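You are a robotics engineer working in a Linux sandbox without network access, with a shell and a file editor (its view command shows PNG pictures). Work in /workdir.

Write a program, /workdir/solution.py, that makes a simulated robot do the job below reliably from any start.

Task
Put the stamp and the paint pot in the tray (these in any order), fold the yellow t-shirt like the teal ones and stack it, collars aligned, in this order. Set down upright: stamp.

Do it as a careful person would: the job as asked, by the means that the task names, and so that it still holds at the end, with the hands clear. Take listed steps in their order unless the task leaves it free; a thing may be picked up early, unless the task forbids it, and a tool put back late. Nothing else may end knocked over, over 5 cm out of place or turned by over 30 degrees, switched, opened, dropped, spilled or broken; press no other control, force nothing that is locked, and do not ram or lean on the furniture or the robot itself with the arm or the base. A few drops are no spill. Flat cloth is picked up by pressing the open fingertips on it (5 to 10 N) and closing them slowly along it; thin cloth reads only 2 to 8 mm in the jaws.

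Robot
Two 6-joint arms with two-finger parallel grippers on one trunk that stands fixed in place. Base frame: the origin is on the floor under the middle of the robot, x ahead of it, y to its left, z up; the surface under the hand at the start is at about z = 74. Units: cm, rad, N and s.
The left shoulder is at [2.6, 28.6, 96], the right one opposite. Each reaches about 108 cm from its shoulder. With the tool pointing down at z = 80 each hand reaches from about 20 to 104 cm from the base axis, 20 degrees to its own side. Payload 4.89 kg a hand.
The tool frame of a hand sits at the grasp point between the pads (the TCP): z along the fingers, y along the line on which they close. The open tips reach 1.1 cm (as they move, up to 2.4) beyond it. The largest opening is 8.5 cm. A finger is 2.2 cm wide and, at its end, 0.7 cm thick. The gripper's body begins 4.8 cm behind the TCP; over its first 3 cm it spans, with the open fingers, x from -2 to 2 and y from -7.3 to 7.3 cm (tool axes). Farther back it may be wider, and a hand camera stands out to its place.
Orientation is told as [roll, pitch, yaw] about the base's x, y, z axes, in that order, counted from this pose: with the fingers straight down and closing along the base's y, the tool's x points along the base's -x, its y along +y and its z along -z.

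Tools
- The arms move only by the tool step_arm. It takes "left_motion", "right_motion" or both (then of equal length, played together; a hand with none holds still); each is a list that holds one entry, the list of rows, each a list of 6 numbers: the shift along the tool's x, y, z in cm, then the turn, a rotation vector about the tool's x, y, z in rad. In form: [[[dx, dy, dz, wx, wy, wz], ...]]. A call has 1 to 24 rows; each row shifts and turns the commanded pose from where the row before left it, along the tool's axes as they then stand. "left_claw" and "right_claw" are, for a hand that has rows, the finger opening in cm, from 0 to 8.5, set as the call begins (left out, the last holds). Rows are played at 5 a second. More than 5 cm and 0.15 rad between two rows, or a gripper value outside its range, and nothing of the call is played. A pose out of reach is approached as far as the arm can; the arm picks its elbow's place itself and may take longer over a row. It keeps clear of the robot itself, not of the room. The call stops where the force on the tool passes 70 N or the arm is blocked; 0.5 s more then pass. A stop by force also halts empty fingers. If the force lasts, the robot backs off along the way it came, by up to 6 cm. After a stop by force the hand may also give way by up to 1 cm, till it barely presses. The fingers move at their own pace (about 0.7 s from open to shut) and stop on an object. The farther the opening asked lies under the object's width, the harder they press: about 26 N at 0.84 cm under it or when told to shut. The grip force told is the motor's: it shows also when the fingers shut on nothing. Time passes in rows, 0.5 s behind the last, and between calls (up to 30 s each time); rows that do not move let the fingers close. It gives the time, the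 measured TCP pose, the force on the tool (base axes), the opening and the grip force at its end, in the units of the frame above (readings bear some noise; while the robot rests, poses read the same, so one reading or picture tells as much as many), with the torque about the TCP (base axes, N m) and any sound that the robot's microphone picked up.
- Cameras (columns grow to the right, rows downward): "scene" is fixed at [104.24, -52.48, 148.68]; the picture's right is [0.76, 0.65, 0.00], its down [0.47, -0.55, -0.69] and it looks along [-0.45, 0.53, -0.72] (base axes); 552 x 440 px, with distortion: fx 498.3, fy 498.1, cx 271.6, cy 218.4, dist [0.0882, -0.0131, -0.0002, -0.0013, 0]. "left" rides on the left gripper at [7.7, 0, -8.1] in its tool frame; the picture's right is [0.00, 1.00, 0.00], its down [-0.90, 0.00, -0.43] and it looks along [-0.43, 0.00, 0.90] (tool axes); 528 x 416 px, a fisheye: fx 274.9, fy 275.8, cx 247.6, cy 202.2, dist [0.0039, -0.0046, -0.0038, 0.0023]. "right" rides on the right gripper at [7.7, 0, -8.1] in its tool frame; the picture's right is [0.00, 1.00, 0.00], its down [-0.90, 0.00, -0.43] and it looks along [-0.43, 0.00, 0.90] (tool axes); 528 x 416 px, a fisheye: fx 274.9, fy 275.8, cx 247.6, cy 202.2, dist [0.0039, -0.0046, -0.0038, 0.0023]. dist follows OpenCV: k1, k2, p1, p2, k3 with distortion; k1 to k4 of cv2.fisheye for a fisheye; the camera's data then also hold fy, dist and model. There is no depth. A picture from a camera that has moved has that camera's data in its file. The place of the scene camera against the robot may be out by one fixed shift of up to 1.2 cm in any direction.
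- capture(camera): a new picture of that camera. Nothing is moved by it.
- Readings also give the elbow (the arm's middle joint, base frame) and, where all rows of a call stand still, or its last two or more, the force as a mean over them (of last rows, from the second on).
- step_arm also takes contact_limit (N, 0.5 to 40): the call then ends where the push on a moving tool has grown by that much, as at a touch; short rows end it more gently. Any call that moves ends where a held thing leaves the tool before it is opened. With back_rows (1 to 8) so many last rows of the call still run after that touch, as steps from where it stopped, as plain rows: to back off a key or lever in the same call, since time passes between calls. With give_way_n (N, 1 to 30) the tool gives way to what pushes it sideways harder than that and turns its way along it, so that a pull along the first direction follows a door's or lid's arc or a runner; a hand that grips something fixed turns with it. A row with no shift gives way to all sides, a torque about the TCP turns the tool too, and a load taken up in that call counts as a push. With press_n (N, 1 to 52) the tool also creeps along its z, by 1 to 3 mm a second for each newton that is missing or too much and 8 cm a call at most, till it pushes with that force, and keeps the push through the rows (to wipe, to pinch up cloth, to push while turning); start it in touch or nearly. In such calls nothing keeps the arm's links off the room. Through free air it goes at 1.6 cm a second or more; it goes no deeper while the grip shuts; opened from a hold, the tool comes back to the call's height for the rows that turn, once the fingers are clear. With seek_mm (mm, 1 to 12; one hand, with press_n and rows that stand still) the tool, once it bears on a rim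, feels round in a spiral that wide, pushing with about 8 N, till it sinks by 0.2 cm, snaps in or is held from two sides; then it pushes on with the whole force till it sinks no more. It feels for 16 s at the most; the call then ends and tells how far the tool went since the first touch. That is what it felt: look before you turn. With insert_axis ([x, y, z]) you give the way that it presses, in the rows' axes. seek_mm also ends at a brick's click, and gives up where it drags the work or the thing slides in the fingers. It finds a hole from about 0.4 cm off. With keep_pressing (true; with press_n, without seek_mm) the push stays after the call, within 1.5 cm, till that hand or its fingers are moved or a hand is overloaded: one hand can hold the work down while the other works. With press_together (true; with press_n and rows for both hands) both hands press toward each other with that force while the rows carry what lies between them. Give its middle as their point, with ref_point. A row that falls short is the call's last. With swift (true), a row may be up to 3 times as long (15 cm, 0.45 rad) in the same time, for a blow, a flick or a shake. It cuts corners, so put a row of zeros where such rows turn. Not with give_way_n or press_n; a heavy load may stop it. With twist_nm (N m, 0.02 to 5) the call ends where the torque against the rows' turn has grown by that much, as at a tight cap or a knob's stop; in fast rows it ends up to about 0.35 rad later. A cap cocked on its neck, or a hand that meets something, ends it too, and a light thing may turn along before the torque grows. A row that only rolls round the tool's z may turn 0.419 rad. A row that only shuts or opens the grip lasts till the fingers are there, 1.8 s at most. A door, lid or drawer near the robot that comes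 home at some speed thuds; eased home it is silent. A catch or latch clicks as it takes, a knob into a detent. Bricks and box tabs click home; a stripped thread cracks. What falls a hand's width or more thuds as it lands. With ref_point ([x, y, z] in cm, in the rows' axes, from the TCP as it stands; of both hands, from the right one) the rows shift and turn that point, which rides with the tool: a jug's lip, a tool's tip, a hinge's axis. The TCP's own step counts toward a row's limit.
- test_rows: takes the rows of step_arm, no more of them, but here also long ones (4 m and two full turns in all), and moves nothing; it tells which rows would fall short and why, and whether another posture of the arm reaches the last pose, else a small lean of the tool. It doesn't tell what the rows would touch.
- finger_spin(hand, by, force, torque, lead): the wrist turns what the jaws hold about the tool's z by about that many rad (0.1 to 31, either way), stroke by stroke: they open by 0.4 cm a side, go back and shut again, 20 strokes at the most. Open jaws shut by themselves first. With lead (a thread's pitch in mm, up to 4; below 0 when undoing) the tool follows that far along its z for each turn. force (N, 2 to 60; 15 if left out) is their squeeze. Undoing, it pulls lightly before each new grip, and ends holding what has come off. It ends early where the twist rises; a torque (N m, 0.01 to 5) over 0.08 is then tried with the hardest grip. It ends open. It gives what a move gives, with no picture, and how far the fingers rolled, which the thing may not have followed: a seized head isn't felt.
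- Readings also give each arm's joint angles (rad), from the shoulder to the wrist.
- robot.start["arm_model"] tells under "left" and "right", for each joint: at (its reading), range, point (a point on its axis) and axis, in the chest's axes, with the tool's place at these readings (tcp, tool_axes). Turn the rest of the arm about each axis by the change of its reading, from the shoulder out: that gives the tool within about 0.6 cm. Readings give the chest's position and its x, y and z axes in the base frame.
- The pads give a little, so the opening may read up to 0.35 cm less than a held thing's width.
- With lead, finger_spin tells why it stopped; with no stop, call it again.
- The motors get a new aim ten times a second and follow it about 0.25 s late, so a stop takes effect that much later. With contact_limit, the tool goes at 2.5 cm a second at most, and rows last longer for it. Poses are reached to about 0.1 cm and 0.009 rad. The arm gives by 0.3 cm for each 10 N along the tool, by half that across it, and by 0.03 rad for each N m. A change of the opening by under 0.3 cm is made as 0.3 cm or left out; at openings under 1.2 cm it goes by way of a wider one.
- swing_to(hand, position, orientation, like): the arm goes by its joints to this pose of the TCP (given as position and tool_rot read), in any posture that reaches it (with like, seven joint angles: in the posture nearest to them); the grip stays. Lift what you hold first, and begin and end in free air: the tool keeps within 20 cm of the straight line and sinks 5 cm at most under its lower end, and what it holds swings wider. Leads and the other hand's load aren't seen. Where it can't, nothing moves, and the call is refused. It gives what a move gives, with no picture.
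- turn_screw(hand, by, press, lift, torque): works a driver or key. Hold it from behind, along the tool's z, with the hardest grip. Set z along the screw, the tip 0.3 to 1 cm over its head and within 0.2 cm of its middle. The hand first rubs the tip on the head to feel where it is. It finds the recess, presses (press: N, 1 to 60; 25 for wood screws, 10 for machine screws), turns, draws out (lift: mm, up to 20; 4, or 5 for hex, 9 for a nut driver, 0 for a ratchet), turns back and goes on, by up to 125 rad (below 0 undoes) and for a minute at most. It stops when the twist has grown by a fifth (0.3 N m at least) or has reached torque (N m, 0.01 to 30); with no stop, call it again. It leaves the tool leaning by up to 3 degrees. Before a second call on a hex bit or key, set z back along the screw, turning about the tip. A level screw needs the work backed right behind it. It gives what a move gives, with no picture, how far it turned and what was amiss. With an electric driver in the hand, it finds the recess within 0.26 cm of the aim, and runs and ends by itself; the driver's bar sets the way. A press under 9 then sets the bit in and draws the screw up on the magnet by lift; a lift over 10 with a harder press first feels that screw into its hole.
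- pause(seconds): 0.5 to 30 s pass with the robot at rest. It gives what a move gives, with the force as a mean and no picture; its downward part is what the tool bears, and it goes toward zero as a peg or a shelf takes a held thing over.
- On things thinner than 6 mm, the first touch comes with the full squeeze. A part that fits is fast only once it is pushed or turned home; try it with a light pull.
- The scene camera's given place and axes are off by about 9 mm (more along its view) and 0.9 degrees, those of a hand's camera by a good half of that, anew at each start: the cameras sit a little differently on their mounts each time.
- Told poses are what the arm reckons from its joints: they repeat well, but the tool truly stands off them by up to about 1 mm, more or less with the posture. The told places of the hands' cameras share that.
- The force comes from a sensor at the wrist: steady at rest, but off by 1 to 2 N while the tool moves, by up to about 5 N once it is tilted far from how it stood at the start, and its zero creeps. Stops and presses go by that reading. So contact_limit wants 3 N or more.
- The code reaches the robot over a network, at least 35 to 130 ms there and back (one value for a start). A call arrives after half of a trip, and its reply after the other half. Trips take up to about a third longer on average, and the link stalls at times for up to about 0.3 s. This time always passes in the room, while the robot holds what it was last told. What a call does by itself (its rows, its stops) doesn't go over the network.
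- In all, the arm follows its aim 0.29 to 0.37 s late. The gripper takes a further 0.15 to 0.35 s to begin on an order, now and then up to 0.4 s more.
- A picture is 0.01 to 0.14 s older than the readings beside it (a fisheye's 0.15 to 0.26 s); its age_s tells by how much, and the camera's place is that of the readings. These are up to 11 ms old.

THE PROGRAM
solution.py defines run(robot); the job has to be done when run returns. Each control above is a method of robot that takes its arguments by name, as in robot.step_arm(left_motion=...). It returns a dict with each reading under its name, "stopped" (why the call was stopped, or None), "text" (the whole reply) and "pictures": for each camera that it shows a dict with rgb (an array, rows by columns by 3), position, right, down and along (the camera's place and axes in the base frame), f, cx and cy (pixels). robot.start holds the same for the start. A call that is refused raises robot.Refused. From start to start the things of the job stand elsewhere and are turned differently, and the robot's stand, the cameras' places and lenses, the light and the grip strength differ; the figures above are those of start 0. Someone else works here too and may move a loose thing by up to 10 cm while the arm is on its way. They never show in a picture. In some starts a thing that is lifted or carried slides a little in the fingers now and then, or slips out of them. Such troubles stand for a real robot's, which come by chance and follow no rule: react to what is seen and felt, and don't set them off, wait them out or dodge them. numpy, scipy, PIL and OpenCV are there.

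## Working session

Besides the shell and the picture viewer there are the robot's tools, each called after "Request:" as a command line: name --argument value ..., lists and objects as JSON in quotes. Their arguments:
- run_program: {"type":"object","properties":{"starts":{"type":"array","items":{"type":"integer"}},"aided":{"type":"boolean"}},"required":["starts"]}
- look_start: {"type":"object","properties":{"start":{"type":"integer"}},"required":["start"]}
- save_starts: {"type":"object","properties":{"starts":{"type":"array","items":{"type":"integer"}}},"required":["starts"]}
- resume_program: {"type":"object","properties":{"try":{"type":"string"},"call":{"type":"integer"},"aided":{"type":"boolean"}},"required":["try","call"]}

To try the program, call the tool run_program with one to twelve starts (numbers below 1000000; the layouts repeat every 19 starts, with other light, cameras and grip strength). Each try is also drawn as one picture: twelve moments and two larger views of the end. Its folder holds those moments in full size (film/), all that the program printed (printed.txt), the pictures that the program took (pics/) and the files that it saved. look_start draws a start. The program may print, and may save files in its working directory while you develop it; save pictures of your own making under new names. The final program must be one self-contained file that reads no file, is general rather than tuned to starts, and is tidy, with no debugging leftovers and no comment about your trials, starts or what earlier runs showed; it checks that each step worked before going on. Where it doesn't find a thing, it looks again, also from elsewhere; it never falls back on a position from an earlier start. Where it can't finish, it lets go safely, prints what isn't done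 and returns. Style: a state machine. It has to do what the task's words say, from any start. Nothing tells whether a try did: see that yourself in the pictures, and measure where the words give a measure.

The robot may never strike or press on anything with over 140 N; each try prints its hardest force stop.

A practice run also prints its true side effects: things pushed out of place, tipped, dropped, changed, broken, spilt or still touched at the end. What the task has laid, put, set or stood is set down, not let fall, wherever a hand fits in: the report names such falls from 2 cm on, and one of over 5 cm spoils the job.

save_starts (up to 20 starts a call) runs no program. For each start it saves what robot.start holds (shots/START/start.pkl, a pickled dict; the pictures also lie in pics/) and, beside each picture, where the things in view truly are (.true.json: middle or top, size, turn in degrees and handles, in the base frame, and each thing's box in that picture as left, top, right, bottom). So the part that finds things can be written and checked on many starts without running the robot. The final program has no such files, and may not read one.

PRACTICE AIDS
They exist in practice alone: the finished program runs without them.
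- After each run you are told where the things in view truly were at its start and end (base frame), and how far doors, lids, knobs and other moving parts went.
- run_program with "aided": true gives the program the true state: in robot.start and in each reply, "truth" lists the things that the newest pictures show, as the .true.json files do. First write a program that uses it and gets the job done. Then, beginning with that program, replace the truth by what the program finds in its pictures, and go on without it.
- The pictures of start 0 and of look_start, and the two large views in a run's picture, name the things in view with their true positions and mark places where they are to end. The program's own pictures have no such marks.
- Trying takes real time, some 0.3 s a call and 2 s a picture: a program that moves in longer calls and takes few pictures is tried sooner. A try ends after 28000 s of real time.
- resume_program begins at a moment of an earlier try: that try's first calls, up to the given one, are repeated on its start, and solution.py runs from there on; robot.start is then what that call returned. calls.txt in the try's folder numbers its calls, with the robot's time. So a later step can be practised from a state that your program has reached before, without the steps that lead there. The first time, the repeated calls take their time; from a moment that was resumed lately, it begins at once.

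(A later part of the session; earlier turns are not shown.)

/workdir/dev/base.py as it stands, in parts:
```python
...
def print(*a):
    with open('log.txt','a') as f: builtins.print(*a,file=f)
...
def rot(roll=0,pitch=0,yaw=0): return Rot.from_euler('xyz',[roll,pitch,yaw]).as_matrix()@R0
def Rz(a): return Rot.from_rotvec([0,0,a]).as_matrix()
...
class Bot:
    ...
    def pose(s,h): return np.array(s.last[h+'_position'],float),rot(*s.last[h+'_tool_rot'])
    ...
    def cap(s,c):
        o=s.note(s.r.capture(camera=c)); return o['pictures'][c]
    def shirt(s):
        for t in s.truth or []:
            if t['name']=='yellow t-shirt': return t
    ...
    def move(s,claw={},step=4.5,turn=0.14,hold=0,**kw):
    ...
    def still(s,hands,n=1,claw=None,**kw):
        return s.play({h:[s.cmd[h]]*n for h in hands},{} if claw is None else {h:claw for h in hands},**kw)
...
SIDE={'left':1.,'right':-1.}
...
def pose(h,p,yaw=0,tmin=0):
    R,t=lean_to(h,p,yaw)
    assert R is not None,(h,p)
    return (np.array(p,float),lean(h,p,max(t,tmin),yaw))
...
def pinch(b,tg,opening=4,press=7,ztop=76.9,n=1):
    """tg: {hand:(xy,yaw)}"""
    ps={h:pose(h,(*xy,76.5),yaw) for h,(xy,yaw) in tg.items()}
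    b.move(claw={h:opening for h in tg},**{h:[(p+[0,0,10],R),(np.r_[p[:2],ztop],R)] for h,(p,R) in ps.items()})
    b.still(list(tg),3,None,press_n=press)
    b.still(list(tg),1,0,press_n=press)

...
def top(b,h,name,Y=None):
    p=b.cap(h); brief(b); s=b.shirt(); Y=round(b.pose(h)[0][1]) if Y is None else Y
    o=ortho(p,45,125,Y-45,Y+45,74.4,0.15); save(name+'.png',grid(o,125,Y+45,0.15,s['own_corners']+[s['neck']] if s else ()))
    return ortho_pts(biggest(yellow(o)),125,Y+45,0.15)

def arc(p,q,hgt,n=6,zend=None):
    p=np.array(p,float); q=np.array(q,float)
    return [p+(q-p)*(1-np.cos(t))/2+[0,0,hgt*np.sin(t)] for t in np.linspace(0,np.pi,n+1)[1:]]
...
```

View /workdir/viz/a.png

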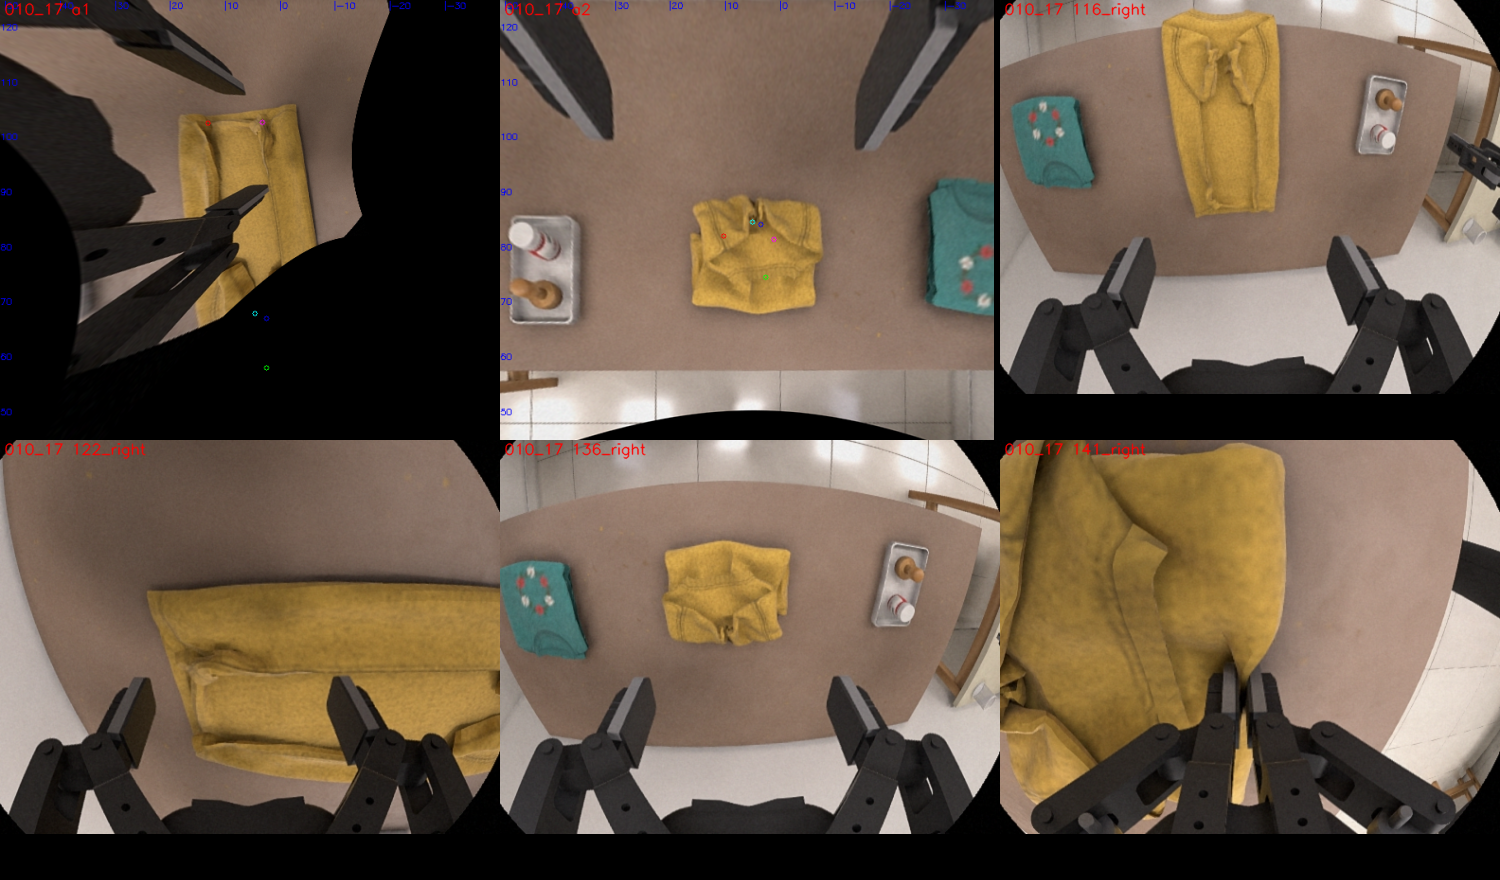

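```bash
cd /workdir; ls; ls runs dev viz; cat dev/base.py; cat /tmp/e.py
```

```text
dev
pics
runs
shots
solution.py
start0
viz
dev:
base.py
montage.py
sheet.py

runs:
002_start0
003_start0
004_start17
004_start3
005_start17
006_start17
007_start17
008_start17
009_start17
010_start17

viz:
a.png
m0.png
m1.png
m2.png
m3.png
m4.png
import numpy as np, cv2, time
from scipy.spatial.transform import Rotation as Rot, Slerp
import builtins
def print(*a):
    with open('log.txt','a') as f: builtins.print(*a,file=f)
R0=np.diag([-1.,1.,-1.])
def rot(roll=0,pitch=0,yaw=0): return Rot.from_euler('xyz',[roll,pitch,yaw]).as_matrix()@R0
def Rz(a): return Rot.from_rotvec([0,0,a]).as_matrix()
def project(cam,P):
    d=np.asarray(P,float)-cam['position']
    x,y,z=d@cam['right'],d@cam['down'],d@cam['along']
    k=cam['dist']
    if cam['model']=='fisheye':
        r=np.hypot(x,y)+1e-9; t=np.arctan2(r,z); t2=t*t
        s=t*(1+t2*(k[0]+t2*(k[1]+t2*(k[2]+t2*k[3]))))/r
        u,v=x*s,y*s
    else:
        z=np.maximum(z,1e-3);a,b=x/z,y/z; r2=np.minimum(a*a+b*b,2); s=1+r2*(k[0]+r2*(k[1]+r2*k[4]))
        u=a*s+2*k[2]*a*b+k[3]*(r2+2*a*a); v=b*s+k[2]*(r2+2*b*b)+2*k[3]*a*b
    return np.stack([cam['cx']+cam['f']*u,cam['cy']+cam['fy']*v],-1)
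def ortho(cam,x0=50,x1=130,y0=-80,y1=80,z=74.3,res=0.2):
    xs=np.arange(x1,x0,-res); ys=np.arange(y1,y0,-res)
    X,Y=np.meshgrid(xs,ys,indexing='ij')
    uv=project(cam,np.stack([X,Y,np.full_like(X,z)],-1)).astype(np.float32)
    return cv2.remap(cam['rgb'],uv[...,0],uv[...,1],cv2.INTER_CUBIC)
class Bot:
    def __init__(s,robot):
        s.r=robot; s.last=robot.start; s.cmd={}; s.truth=robot.start.get('truth'); s.n=0
        for h in('left','right'): s.sync(h)
    def pose(s,h): return np.array(s.last[h+'_position'],float),rot(*s.last[h+'_tool_rot'])
    def sync(s,h): s.cmd[h]=s.pose(h)
    def note(s,o):
        if 'left_position' in o: s.last=o
        if o.get('truth'): s.truth=o['truth']
        return o
    def cap(s,c):
        o=s.note(s.r.capture(camera=c)); return o['pictures'][c]
    def shirt(s):
        for t in s.truth or []:
            if t['name']=='yellow t-shirt': return t
    def play(s,paths,claw={},**kw):
        n=len(next(iter(paths.values()))); o=None
        for i in range(0,n,24):
            a=dict(kw)
            for h,ps in paths.items():
                rows=[]; p,R=s.cmd[h]
                for q,Q in ps[i:i+24]:
                    rows.append([float(v) for v in np.r_[R.T@(q-p),Rot.from_matrix(R.T@Q).as_rotvec()]]); p,R=q,Q
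                a[h+'_motion']=[rows]; s.cmd[h]=(p,R)
                if h in claw: a[h+'_claw']=float(claw[h])
            t=time.time(); t0=s.last['t']; o=s.note(s.r.step_arm(**a))
            print(f"  [{o['t']:.1f} +{o['t']-t0:.1f}s real {time.time()-t:.1f}]",*[f"{h[0]} {o[h+'_position']} F{o[h+'_ft_force']} gap {o[h+'_finger_gap']} gf {o[h+'_grip_force']}" for h in paths],(o['stopped'] or '')[:70])
            short=[h for h in paths if np.linalg.norm(s.pose(h)[0]-s.cmd[h][0])>1.0]
            if short and not o['stopped']: print('   SHORT',short,[s.cmd[h][0].round(1) for h in short],o['text'][:0])
            if o['stopped'] or 'press_n' in kw or short:
                for h in paths: s.sync(h)
                if o['stopped']: break
        return o
    def move(s,claw={},step=4.5,turn=0.14,hold=0,**kw):
        goals={h:kw.pop(h) for h in('left','right') if h in kw}
        goals={h:(g if isinstance(g,list) else [g]) for h,g in goals.items()}
        paths={h:[] for h in goals}; cur={h:s.cmd[h] for h in goals}
        for k in range(max(map(len,goals.values()))):
            seg={}
            for h in goals:
                q,Q=goals[h][min(k,len(goals[h])-1)]; p,R=cur[h]
                q=p if q is None else np.array(q,float); Q=R if Q is None else Q
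                seg[h]=(p,R,q,Rot.from_matrix(R.T@Q).as_rotvec()); cur[h]=(q,Q)
            n=max(1,*[int(np.ceil(max(np.linalg.norm(q-p)/step,np.linalg.norm(w)/turn))) for p,R,q,w in seg.values()])
            for h,(p,R,q,w) in seg.items():
                paths[h]+=[(p+(q-p)*i/n,R@Rot.from_rotvec(w*i/n).as_matrix()) for i in range(1,n+1)]
        for h in paths: paths[h]+=[paths[h][-1]]*hold
        return s.play(paths,claw,**kw)
    def still(s,hands,n=1,claw=None,**kw):
        return s.play({h:[s.cmd[h]]*n for h in hands},{} if claw is None else {h:claw for h in hands},**kw)
def save(name,rgb): cv2.imwrite(name,np.ascontiguousarray(rgb[...,::-1]))
def thing(b,name,key='centre'):
    for t in b.truth:
        if t['name']==name and key in t: return t
def look_rot(h,d,up=(0,0,1)):
    """tool rotation whose camera looks along d (camera on top side)"""
    z=np.array(d,float); z/=np.linalg.norm(z); y=np.cross(z,up); y/=np.linalg.norm(y); x=np.cross(y,z)
    return np.stack([x,y,z],1)@Rot.from_rotvec([0,0.44,0]).as_matrix()
def brief(b):
    s=b.shirt()
    if s: print('   shirt',{k:s.get(k) for k in('centre','own_corners','neck','lies_open','top_z')})
def clear_aided(b):
    tray=thing(b,'tray','top'); a=np.radians(tray['yaw']+90); ax=np.array([np.cos(a),np.sin(a),0])
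    items=[(thing(b,'stamp'),78.4,-4.3),(thing(b,'paint pot'),78.0,4.3)]
    for t,z,o in items:
        p=np.array(t['centre']); p[2]=z; q=np.array(tray['top'])+ax*o; q[2]=z+0.45
        R=pose('left',p+[0,0,14])[1]
        b.move(left=[(p+[0,0,14],R),(p,None)],claw={'left':7.5})
        b.still(['left'],1,0)
        b.move(left=[(p+[0,0,9],None),(q+[0,0,9],None),(q+[0,0,1],None)])
        b.move(left=(q-[0,0,1],None),contact_limit=4)
        b.still(['left'],1,6.5)
        b.move(left=(q+[0,0,14],None))
SIDE={'left':1.,'right':-1.}
def ik(h,p,R):
    """returns wrist distance from shoulder, joint-5 sine, points"""
    s=SIDE[h]; base=np.array([6,42*s,96.]); z=R[:,2]; W=np.asarray(p,float)-24.2*z; d=W-base
    r=np.hypot(d[0],d[1]); hd=np.arctan2(d[1],d[0])+s*np.arcsin(min(1,13.4/r))
    u=np.array([np.cos(hd),np.sin(hd),0]); n=np.array([-u[1],u[0],0])
    a=np.cross(z,n); sn=np.linalg.norm(a); a/=sn
    w=W-10*a-base; D=np.hypot(w@u,w[2])
    return D,sn
def lean_to(h,p,yaw=0,maxd=79.5):
    s=SIDE[h]; d=np.array([p[0]-6,p[1]-42*s]); hd=np.arctan2(d[1],d[0])+s*0.15
    ax=np.array([np.sin(hd),-np.cos(hd),0])
    for t in np.arange(0,1.3,0.05):
        R=Rot.from_rotvec(ax*t).as_matrix()@rot(0,0,yaw)
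        if ik(h,p,R)[0]<maxd: return R,t
    return None,None

OTHER={'left':'right','right':'left'}
def lean(h,p,t,yaw=0):
    s=SIDE[h]; d=np.array([p[0]-6,p[1]-42*s]); hd=np.arctan2(d[1],d[0])+s*0.15
    return Rot.from_rotvec(np.array([np.sin(hd),-np.cos(hd),0])*t).as_matrix()@rot(0,0,yaw)
def pose(h,p,yaw=0,tmin=0):
    R,t=lean_to(h,p,yaw)
    assert R is not None,(h,p)
    return (np.array(p,float),lean(h,p,max(t,tmin),yaw))
def yellow(rgb):
    f=cv2.GaussianBlur(rgb,(0,0),0.8).astype(np.float32); r,g,bl=f[...,0],f[...,1],f[...,2]; s=r+g+bl+1
    return ((g-bl)/s>0.15)&((r-g)/s<0.14)&((r-g)/s>0)&(s>60)
def biggest(m):
    n,l,st,_=cv2.connectedComponentsWithStats(m.astype(np.uint8))
    return l==1+np.argmax(st[1:,4]) if n>1 else m
def ortho_pts(m,x1=130,y1=80,res=0.2):
    i,j=np.nonzero(m); return np.stack([x1-i*res,y1-j*res],1)
def rays(cam,uv):
    uv=np.asarray(uv,np.float64).reshape(-1,1,2); K=np.array([[cam['f'],0,cam['cx']],[0,cam['fy'],cam['cy']],[0,0,1]])
    if cam['model']=='fisheye':
        a=(uv[:,0]-[cam['cx'],cam['cy']])/[cam['f'],cam['fy']]; td=np.linalg.norm(a,axis=1)+1e-9; t=td.copy(); k=cam['dist']
        for _ in range(5): t2=t*t; t=td/(1+t2*(k[0]+t2*(k[1]+t2*(k[2]+t2*k[3]))))
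        v=np.c_[a/td[:,None]*np.sin(t)[:,None],np.cos(t)]
    else:
        a=cv2.undistortPoints(uv,K,np.array(cam['dist']))[:,0]; v=np.c_[a,np.ones(len(a))]
    d=v@np.stack([cam['right'],cam['down'],cam['along']]); return d/np.linalg.norm(d,axis=1,keepdims=True)
def pinch(b,tg,opening=4,press=7,ztop=76.9,n=1):
    """tg: {hand:(xy,yaw)}"""
    ps={h:pose(h,(*xy,76.5),yaw) for h,(xy,yaw) in tg.items()}
    b.move(claw={h:opening for h in tg},**{h:[(p+[0,0,10],R),(np.r_[p[:2],ztop],R)] for h,(p,R) in ps.items()})
    b.still(list(tg),3,None,press_n=press)
    b.still(list(tg),1,0,press_n=press)

def grid(o,x1=130,y1=80,res=0.2,marks=()):
    o=o.copy()
    for x in range(50,131,10): cv2.putText(o,str(x),(0,int((x1-x)/res)+3),0,.35,(0,0,255))
    for y in range(-80,81,10): cv2.putText(o,'|'+str(y),(int((y1-y)/res)-1,10),0,.35,(0,0,255))
    for k,p in enumerate(marks): cv2.circle(o,(int((y1-p[1])/res),int((x1-p[0])/res)),3,[(255,0,0),(255,0,255),(0,0,255),(0,255,255),(0,255,0)][k%5],1)
    return o
def top(b,h,name,Y=None):
    p=b.cap(h); brief(b); s=b.shirt(); Y=round(b.pose(h)[0][1]) if Y is None else Y
    o=ortho(p,45,125,Y-45,Y+45,74.4,0.15); save(name+'.png',grid(o,125,Y+45,0.15,s['own_corners']+[s['neck']] if s else ()))
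    return ortho_pts(biggest(yellow(o)),125,Y+45,0.15)

def arc(p,q,hgt,n=6,zend=None):
    p=np.array(p,float); q=np.array(q,float)
    return [p+(q-p)*(1-np.cos(t))/2+[0,0,hgt*np.sin(t)] for t in np.linspace(0,np.pi,n+1)[1:]]
def lookout(b,name,Y,X=70):
    b.move(left=[(b.pose('left')[0]+[0,0,9],None),pose('left',(70,Y+32,105))],right=[(b.pose('right')[0]+[0,0,9],None),pose('right',(X,Y-2,120),0,0.1)])
    b.still(['left','right'],1,8.5)
    return top(b,'right',name,Y)
def run(robot):
    b=Bot(robot); Y=6
    o=np.array([55.0,4.7]); u=np.array([1,0.058]); v=np.array([-0.058,1])
    W=lambda a,l,z=None: o+u*a+v*l if z is None else np.r_[o+u*a+v*l,z]
    yw={h:-SIDE[h]*np.pi/2 for h in SIDE}
    b.move(claw={h:0 for h in SIDE},**{h:[pose(h,W(34,SIDE[h]*8.5,z),yw[h],0.3) for z in(88,77.6)] for h in SIDE})
    b.still(list(SIDE),3,press_n=4)
    b.move(press_n=4,step=1.5,**{h:(b.cmd[h][0]+np.r_[u*7,0],None) for h in SIDE})
    b.move(left=[(b.pose('left')[0]+[0,0,9],None),pose('left',(66,Y+25,100),yw['left'])],right=[(b.pose('right')[0]+[0,0,9],None),pose('right',(70,Y-2,120),0,0.1)],claw={h:8.5 for h in SIDE})
    P=top(b,'right','a1',Y)
    A=(P-o)@u; a0=np.percentile(A,0.3); a1=np.percentile(A,99); print(a0,a1); o=o+u*a0
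    b.move(right=pose('right',(66,Y-14,100),yw['right']))
    pinch(b,{h:(W(2.2,SIDE[h]*8.3),yw[h]+0.058) for h in SIDE},opening=5,ztop=77.2)
    for c in SIDE: b.cap(c)
    L=a1-a0
    b.move(step=3,**{h:[(W(2.2,SIDE[h]*8.3,78.5),None),(W(-17,SIDE[h]*8.3,78.5),None)] for h in SIDE})
    o=o-u*19.2
    b.move(step=4,**{h:[(p,Rot.from_rotvec([0,0.3*(i+1)/8,0]).as_matrix()@rot(0,0,yw[h]+0.058)) for i,p in enumerate(arc(W(2.2,SIDE[h]*8.3,78.5),W(L-1.2,SIDE[h]*8.3,77.8),16,8))] for h in SIDE})
    b.still(list(SIDE),1,2.5)
    b.move(step=2,**{h:[(W(L+1.5,SIDE[h]*8.3,78.5),None),(W(L+1.5,SIDE[h]*8.3,86),None)] for h in SIDE})
    b.move(left=[pose('left',(66,Y+32,105),yw['left'])],right=[pose('right',(68,Y-2,112),0,0.1)],claw={h:8.5 for h in SIDE})
    P=top(b,'right','a2',Y)
    A=(P-o)@u; a0=np.percentile(A,0.3); a1=np.percentile(A,99); lat=np.mean(np.percentile((P-o)@v,[1,99])); print(a0,a1,lat,b.shirt())
    pinch(b,{'right':(W(a0+1.5,lat),yw['right']+0.058)},opening=6,ztop=77.6)
    b.cap('right')
    pile=[t for t in b.truth if 'teal' in t['name']]; c=np.array([79.5,-36.1]); ang=np.radians(-4); d=np.array([np.cos(ang),np.sin(ang)])
    R=rot(0,0,yw['right']+ang); G=lambda a,z:(np.r_[c+d*a,z],R)
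    p=b.cmd['right'][0]
    b.move(right=[(p+[8,0,14],None),(p+[14,0,30],None),G(9,107)],left=[pose('left',(66,Y+15,105),0.8,0.9)])
    b.cap('left')
    b.move(right=[G(9,104),G(2,93),G(-6,85),G(-10.3,81.3)],step=2.5)
    b.cap('left')
    b.still(['right'],1,3)
    b.move(right=[G(-12.8,82),G(-12.8,90),pose('right',(70,-36,108),0,0.1)],left=pose('left',(66,Y+25,105),0,0),claw={'right':3})
    b.still(['right'],1,8.5)
    top(b,'right','a3',-30); print(b.shirt())
```

View /workdir/start0/pics/000_scene.png

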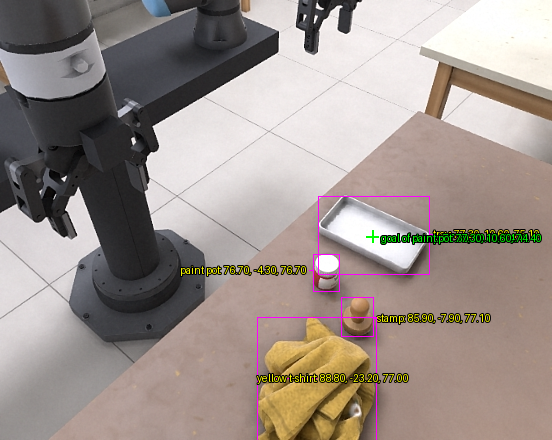

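```bash
cd /workdir; ls runs/009_start17 runs/010_start17 shots/0 shots/0/pics; cat runs/009_start17/calls.txt | cut -c1-150 | tail -50; cat shots/0/pics/000_scene.true.json | head -c 3000; cat dev/sheet.py
```

```text
runs/009_start17:
a1.png
a2.png
calls.txt
film
film.png
log.txt
pics
printed.txt
solution.py

runs/010_start17:
a1.png
a2.png
calls.txt
film
film.png
log.txt
pics
printed.txt
solution.py

shots/0:
pics
start.pkl

shots/0/pics:
000_left.json
000_left.png
000_left.true.json
000_right.json
000_right.png
000_right.true.json
000_scene.json
000_scene.png
000_scene.true.json
37 86.9 s step_arm
38 86.9 s capture
39 87.0 s capture
40 87.0 s capture
41 88.5 s step_arm
42 91.5 s step_arm
43 91.6 s capture
44 92.5 s step_arm
45 93.9 s step_arm
46 96.5 s step_arm
47 100.2 s step_arm
48 101.5 s step_arm
49 103.2 s step_arm
50 103.2 s capture
51 103.2 s capture
52 108.7 s step_arm
53 112.6 s step_arm
54 112.7 s capture
55 112.7 s capture
56 113.7 s step_arm
57 115.0 s step_arm
58 116.0 s step_arm
59 119.5 s step_arm
60 121.3 s step_arm
61 121.3 s capture
62 124.4 s step_arm
63 125.7 s step_arm
64 127.3 s step_arm
65 129.0 s step_arm
66 132.1 s step_arm
67 133.7 s step_arm
68 136.0 s step_arm
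69 139.0 s step_arm
70 140.3 s step_arm
71 142.5 s step_arm
72 145.0 s step_arm
73 146.8 s step_arm
74 146.9 s capture
75 150.3 s step_arm
76 151.5 s step_arm
77 154.0 s step_arm
78 156.0 s step_arm
79 157.4 s step_arm
80 159.8 s step_arm
81 161.8 s step_arm
82 163.5 s step_arm
83 165.8 s step_arm
84 169.4 s step_arm
85 171.9 s step_arm
86 172.0 s capture
{"time_s": 0.0, "things": [{"name": "stamp", "centre": [85.9, -7.9, 77.1], "size": [5.2, 5.2, 6.3], "yaw": 109.0, "tilt": 0, "foot_top_z": [74.0, 80.3], "box": [341, 297, 373, 336]}, {"name": "tray", "top": [77.3, 10.6, 74.4], "size": [10.0, 18.0], "yaw": -85.0}, {"name": "paint pot", "centre": [76.7, -4.3, 76.7], "size": [4.4, 4.4, 5.5], "yaw": 123.0, "tilt": 0, "foot_top_z": [74.0, 79.5], "box": [313, 254, 339, 291]}, {"name": "yellow t-shirt", "centre": [88.8, -23.2, 77.0], "corners": [[89.1, -13.2, 74.9], [79.7, -13.5, 75.5], [87.6, -33.8, 75.3], [100.1, -27.1, 74.6]], "top_z": 82.8, "own_corners": [[81.1, -21.0, 74.2], [87.6, -26.1, 74.5], [87.4, -31.8, 74.1], [83.5, -14.2, 74.1]], "lies_open": 0.18, "neck": [98.7, -25.9, 74.9], "box": [257, 317, 376, 444]}, {"name": "tray", "centre": [77.3, 10.6, 75.1], "size": [11.0, 19.0, 2.2], "yaw": -85.0, "tilt": 0, "foot_top_z": [74.0, 76.2], "box": [318, 196, 429, 274]}, {"name": "folded teal t-shirt", "centre": [87.2, -50.3, 77.1], "size": [21.5, 24.4, 2.1], "yaw": -60.0, "tilt": 0, "foot_top_z": [76.1, 78.1]}, {"name": "folded teal t-shirt", "centre": [88.4, -50.4, 75.0], "size": [21.5, 24.4, 2.1], "yaw": -62.0, "tilt": 0, "foot_top_z": [73.8, 76.2]}]}import sys,cv2,numpy as np,glob
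def sheet(fs,out='/workdir/viz/a.png',cols=3,w=528,h=416):
    ims=[]
    for f in fs:
        a=cv2.imread(f); s=min(w/a.shape[1],h/a.shape[0]); a=cv2.resize(a,None,fx=s,fy=s,interpolation=cv2.INTER_AREA if s<1 else cv2.INTER_CUBIC)
        im=np.zeros((h,w,3),np.uint8); im[:min(h,a.shape[0]),:min(w,a.shape[1])]=a[:h,:w]
        p=f.split('/'); r=[x for x in p if '_start' in x]
        cv2.putText(im,(r[0].replace('start','')+' ' if r else '')+p[-1][:-4],(4,14),0,.5,(0,0,255),1,cv2.LINE_AA); ims.append(im)
    while len(ims)%cols: ims.append(ims[0]*0)
    cv2.imwrite(out,np.vstack([np.hstack(ims[i:i+cols]) for i in range(0,len(ims),cols)]))
if __name__=='__main__':
    a=sys.argv[1:]; kw={}
    while a and '=' in a[0]:
        k,v=a.pop(0).split('='); kw[k]=v if k=='out' else int(v)
    sheet(a,**kw)
```

```bash
cd /workdir; python3 dev/sheet.py cols=3 w=600 h=533 runs/008_start17/a*.png runs/009_start17/a*.png runs/010_start17/a*.png 2>&1 || ls runs/*; ls runs; cat runs/009_start17/solution.py | tail -32
```

```text
002_start0
003_start0
004_start17
004_start3
005_start17
006_start17
007_start17
008_start17
009_start17
010_start17
    for k,p in enumerate(marks): cv2.circle(o,(int((y1-p[1])/res),int((x1-p[0])/res)),3,[(255,0,0),(255,0,255),(0,0,255),(0,255,255),(0,255,0)][k%5],1)
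    return o
def top(b,h,name,Y=None):
    p=b.cap(h); brief(b); s=b.shirt(); Y=round(b.pose(h)[0][1]) if Y is None else Y
    o=ortho(p,45,125,Y-45,Y+45,74.4,0.15); save(name+'.png',grid(o,125,Y+45,0.15,s['own_corners']+[s['neck']] if s else ()))
    return ortho_pts(biggest(yellow(o)),125,Y+45,0.15)

def arc(p,q,hgt,n=6,zend=None):
    p=np.array(p,float); q=np.array(q,float)
    return [p+(q-p)*(1-np.cos(t))/2+[0,0,hgt*np.sin(t)] for t in np.linspace(0,np.pi,n+1)[1:]]
def lookout(b,name,Y,X=70):
    b.move(left=[(b.pose('left')[0]+[0,0,9],None),pose('left',(70,Y+32,105))],right=[(b.pose('right')[0]+[0,0,9],None),pose('right',(X,Y-2,120),0,0.1)])
    b.still(['left','right'],1,8.5)
    return top(b,'right',name,Y)
def run(robot):
    b=Bot(robot); Y=6
    o=np.array([60.3,4.4]); u=np.array([1,0.058]); v=np.array([-0.058,1])
    W=lambda a,l,z=None: o+u*a+v*l if z is None else np.r_[o+u*a+v*l,z]
    pinch(b,{h:(W(10.5,SIDE[h]*20.3),0) for h in SIDE})
    b.move(**{h:[(W(10.5,SIDE[h]*20,78),None),(W(4.5,SIDE[h]*20,78),None)] for h in SIDE},step=2)
    o=o-u*6
    for h in SIDE:
        s=SIDE[h]; b.move(step=3,**{h:[(p,None) for p in arc(W(10.5,s*20,77.5),W(10.5,s*1.5,77.5),7)]})
        b.still([h],1,3); b.move(**{h:[(W(10.5,s*0.5,82),None),(W(10.5,s*22,92),None)]})
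    P=lookout(b,'a1',Y)
    cs={h:P[np.argmax(P@[1,SIDE[h]])] for h in SIDE}; print(cs)
    pinch(b,{h:(cs[h]+[-2.0,-SIDE[h]*1.0],0) for h in SIDE})
    for h in SIDE:
        s=SIDE[h]; p=b.cmd[h][0]; q=W((p[:2]-o)@u+0.5,s*5.5,77.5)
        b.move(step=3,**{h:[pose(h,p) for p in arc(p,q,5)]})
        b.still([h],1,3); b.move(**{h:[pose(h,q+[0,-s,5]),pose(h,q+[-6,s*20,12])]})
    P=lookout(b,'a2',Y)
```

View /workdir/viz/a.png

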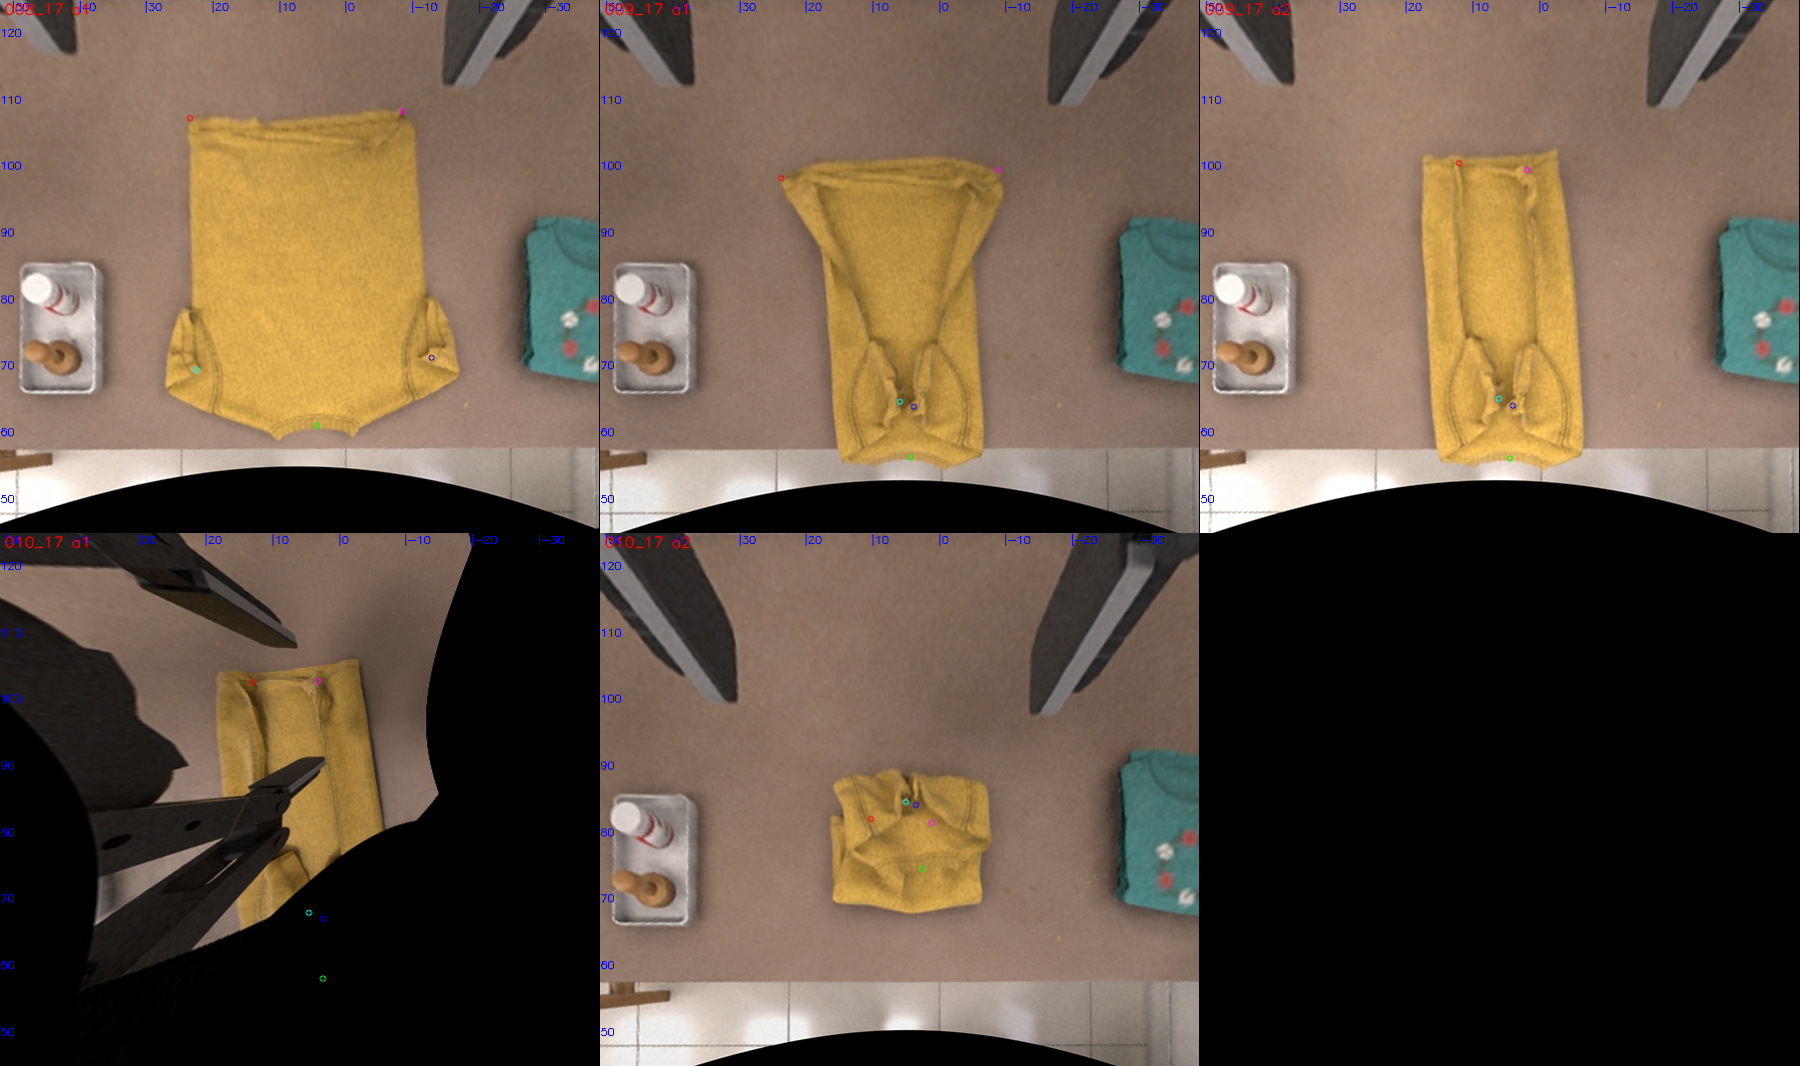

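```bash
cd /workdir; python3 - <<'E'
s=open('dev/base.py').read()
s=s.replace("                if o['stopped']: break\n","                if o['stopped'] or short: break\n")
open('dev/base.py','w').write(s)
E
cat > /tmp/e.py <<'E'
def fwd(t,yaw,head=0): return Rz(head)@Rot.from_rotvec([0,-t,0]).as_matrix()@rot(0,0,yaw)
def run(robot):
    b=Bot(robot); Y=6
    P=top(b,'right','a0',Y)
    o=np.array([55.0,4.7]); u=np.array([1,0.058]); v=np.array([-0.058,1])
    W=lambda a,l,z=None: o+u*a+v*l if z is None else np.r_[o+u*a+v*l,z]
    yw={h:-SIDE[h]*np.pi/2 for h in SIDE}
    A=(P-o)@u; B=(P-o)@v; L=np.percentile(A,99); print(L,np.percentile(A,0.3))
    lat=np.percentile(B[A>L-4],[1,99]); print(lat)
    ls={'left':lat[1]-2,'right':lat[0]+2}
    b.move(**{h:pose(h,W(L-12,SIDE[h]*14,100),yw[h],0.3) for h in SIDE})
    pinch(b,{h:(W(L-1.0,ls[h]),yw[h]+0.058) for h in SIDE},opening=4.5,ztop=77.3)
    path={}
    for h in SIDE:
        ps=arc(W(L-1.0,ls[h],77.5),W(1.2,SIDE[h]*8.8,77.8),15,8); path[h]=[]
        for i,p in enumerate(ps):
            path[h].append(pose(h,p,yw[h]+0.058,0.4+0.5*i/7) if i<3 else (p,fwd(0.4+0.5*i/7,yw[h],0.058)))
    b.move(step=4,**path)
    b.cap('scene')
    b.still(list(SIDE),1,2.5)
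    b.move(step=3,**{h:[(W(-3,SIDE[h]*8.8,79),None),(W(-5,SIDE[h]*12,92),None)] for h in SIDE})
    b.move(left=[pose('left',(66,Y+32,105),yw['left'],0.4)],right=[pose('right',(62,Y-2,112),0,0.1)],claw={h:8.5 for h in SIDE})
    P=top(b,'right','a1',Y)
    A=(P-o)@u; a0=np.percentile(A,0.3); a1=np.percentile(A,99.5); lat=np.mean(np.percentile((P-o)@v,[1,99])); print(a0,a1,lat,b.shirt())
    b.move(left=pose('left',(72,Y+25,84),0,0.0))
    b.move(left=(np.array([80,Y+22,92.]),Rz(-np.pi/2)@fwd(0.7,0)))
    pinch(b,{'right':(W(a1-1.0,lat),yw['right']+0.058)},opening=6,ztop=77.6)
    b.cap('right'); b.cap('left')
    c=np.array([79.5,-36.1]); ang=np.radians(-4); d=np.array([np.cos(ang),np.sin(ang)])
    G=lambda a,z,t:(np.r_[c+d*a,z],fwd(t,yw['right'],ang))
    p=b.cmd['right'][0]
    b.move(right=[(p+[-3,0,12],None),(p+[-12,0,28],None)])
    b.cap('left')
    b.move(right=[G(11,107,0.3)],left=(np.array([80,-5,100.]),Rz(-np.pi/2)@fwd(0.9,0)))
    b.cap('left')
    b.move(right=[G(11,103,0.3),G(4,94,0.5)],step=2.5)
    b.cap('left')
    b.move(right=[G(-5,86,0.7),G(-10.8,81.3,0.8)],step=2.5)
    b.cap('left')
    b.still(['right'],1,3)
    b.move(right=[G(-14.5,82.5,0.8),G(-16,92,0.8),pose('right',(70,-36,108),0,0.1)],left=pose('left',(66,Y+25,105),0,0),claw={'right':3})
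    b.still(['right'],1,8.5)
    top(b,'right','a3',-30); print(b.shirt())
E
cat dev/base.py /tmp/e.py > solution.py
```

```text
(no output)
```

Request:
resume_program --try "009_start17" --call 86 --aided true

```text
start 17: the program ran to its end; ended at 226 s after 31 calls; force stops 0; side effects: none; picture: runs/011_start17/film.png
truly, at the start (base frame, cm): stamp middle [74.1, 12.0, 77.1], turned 46.0 degrees; tray top [76.0, 42.0, 74.4], turned -90.0 degrees; paint pot middle [85.6, 12.4, 76.7], turned 37.0 degrees; yellow t-shirt middle [80.4, -4.4, 77.0], its own corners (two of the hem, then the upper outer ends) [[72.8, -2.0, 74.2], [79.2, -7.2, 74.5], [78.8, -12.9, 74.1], [75.4, 4.8, 74.1]], the middle of its top edge [90.2, -7.4, 74.9], 18% lying open; tray middle [76.0, 42.0, 75.1], turned -90.0 degrees; folded teal t-shirt middle [79.5, -36.1, 77.1], turned -94.0 degrees; folded teal t-shirt middle [80.4, -37.3, 75.0], turned -97.0 degrees
truly, at the end (base frame, cm): stamp middle [71.7, 42.0, 77.5], turned 46.0 degrees; tray top [76.0, 42.0, 74.4], turned -90.0 degrees; paint pot middle [80.3, 42.1, 77.1], turned 42.0 degrees; yellow t-shirt middle [85.1, -33.3, 79.5], its own corners (two of the hem, then the upper outer ends) [[97.3, -29.5, 76.9], [78.8, -30.8, 79.0], [85.1, -29.0, 79.2], [86.4, -28.9, 78.9]], the middle of its top edge [78.5, -25.2, 76.9], 24% lying open; folded teal t-shirt middle [79.7, -36.3, 77.1], turned -95.0 degrees; tray middle [76.0, 42.0, 75.1], turned -90.0 degrees; folded teal t-shirt middle [80.4, -37.3, 75.0], turned -97.0 degrees
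```

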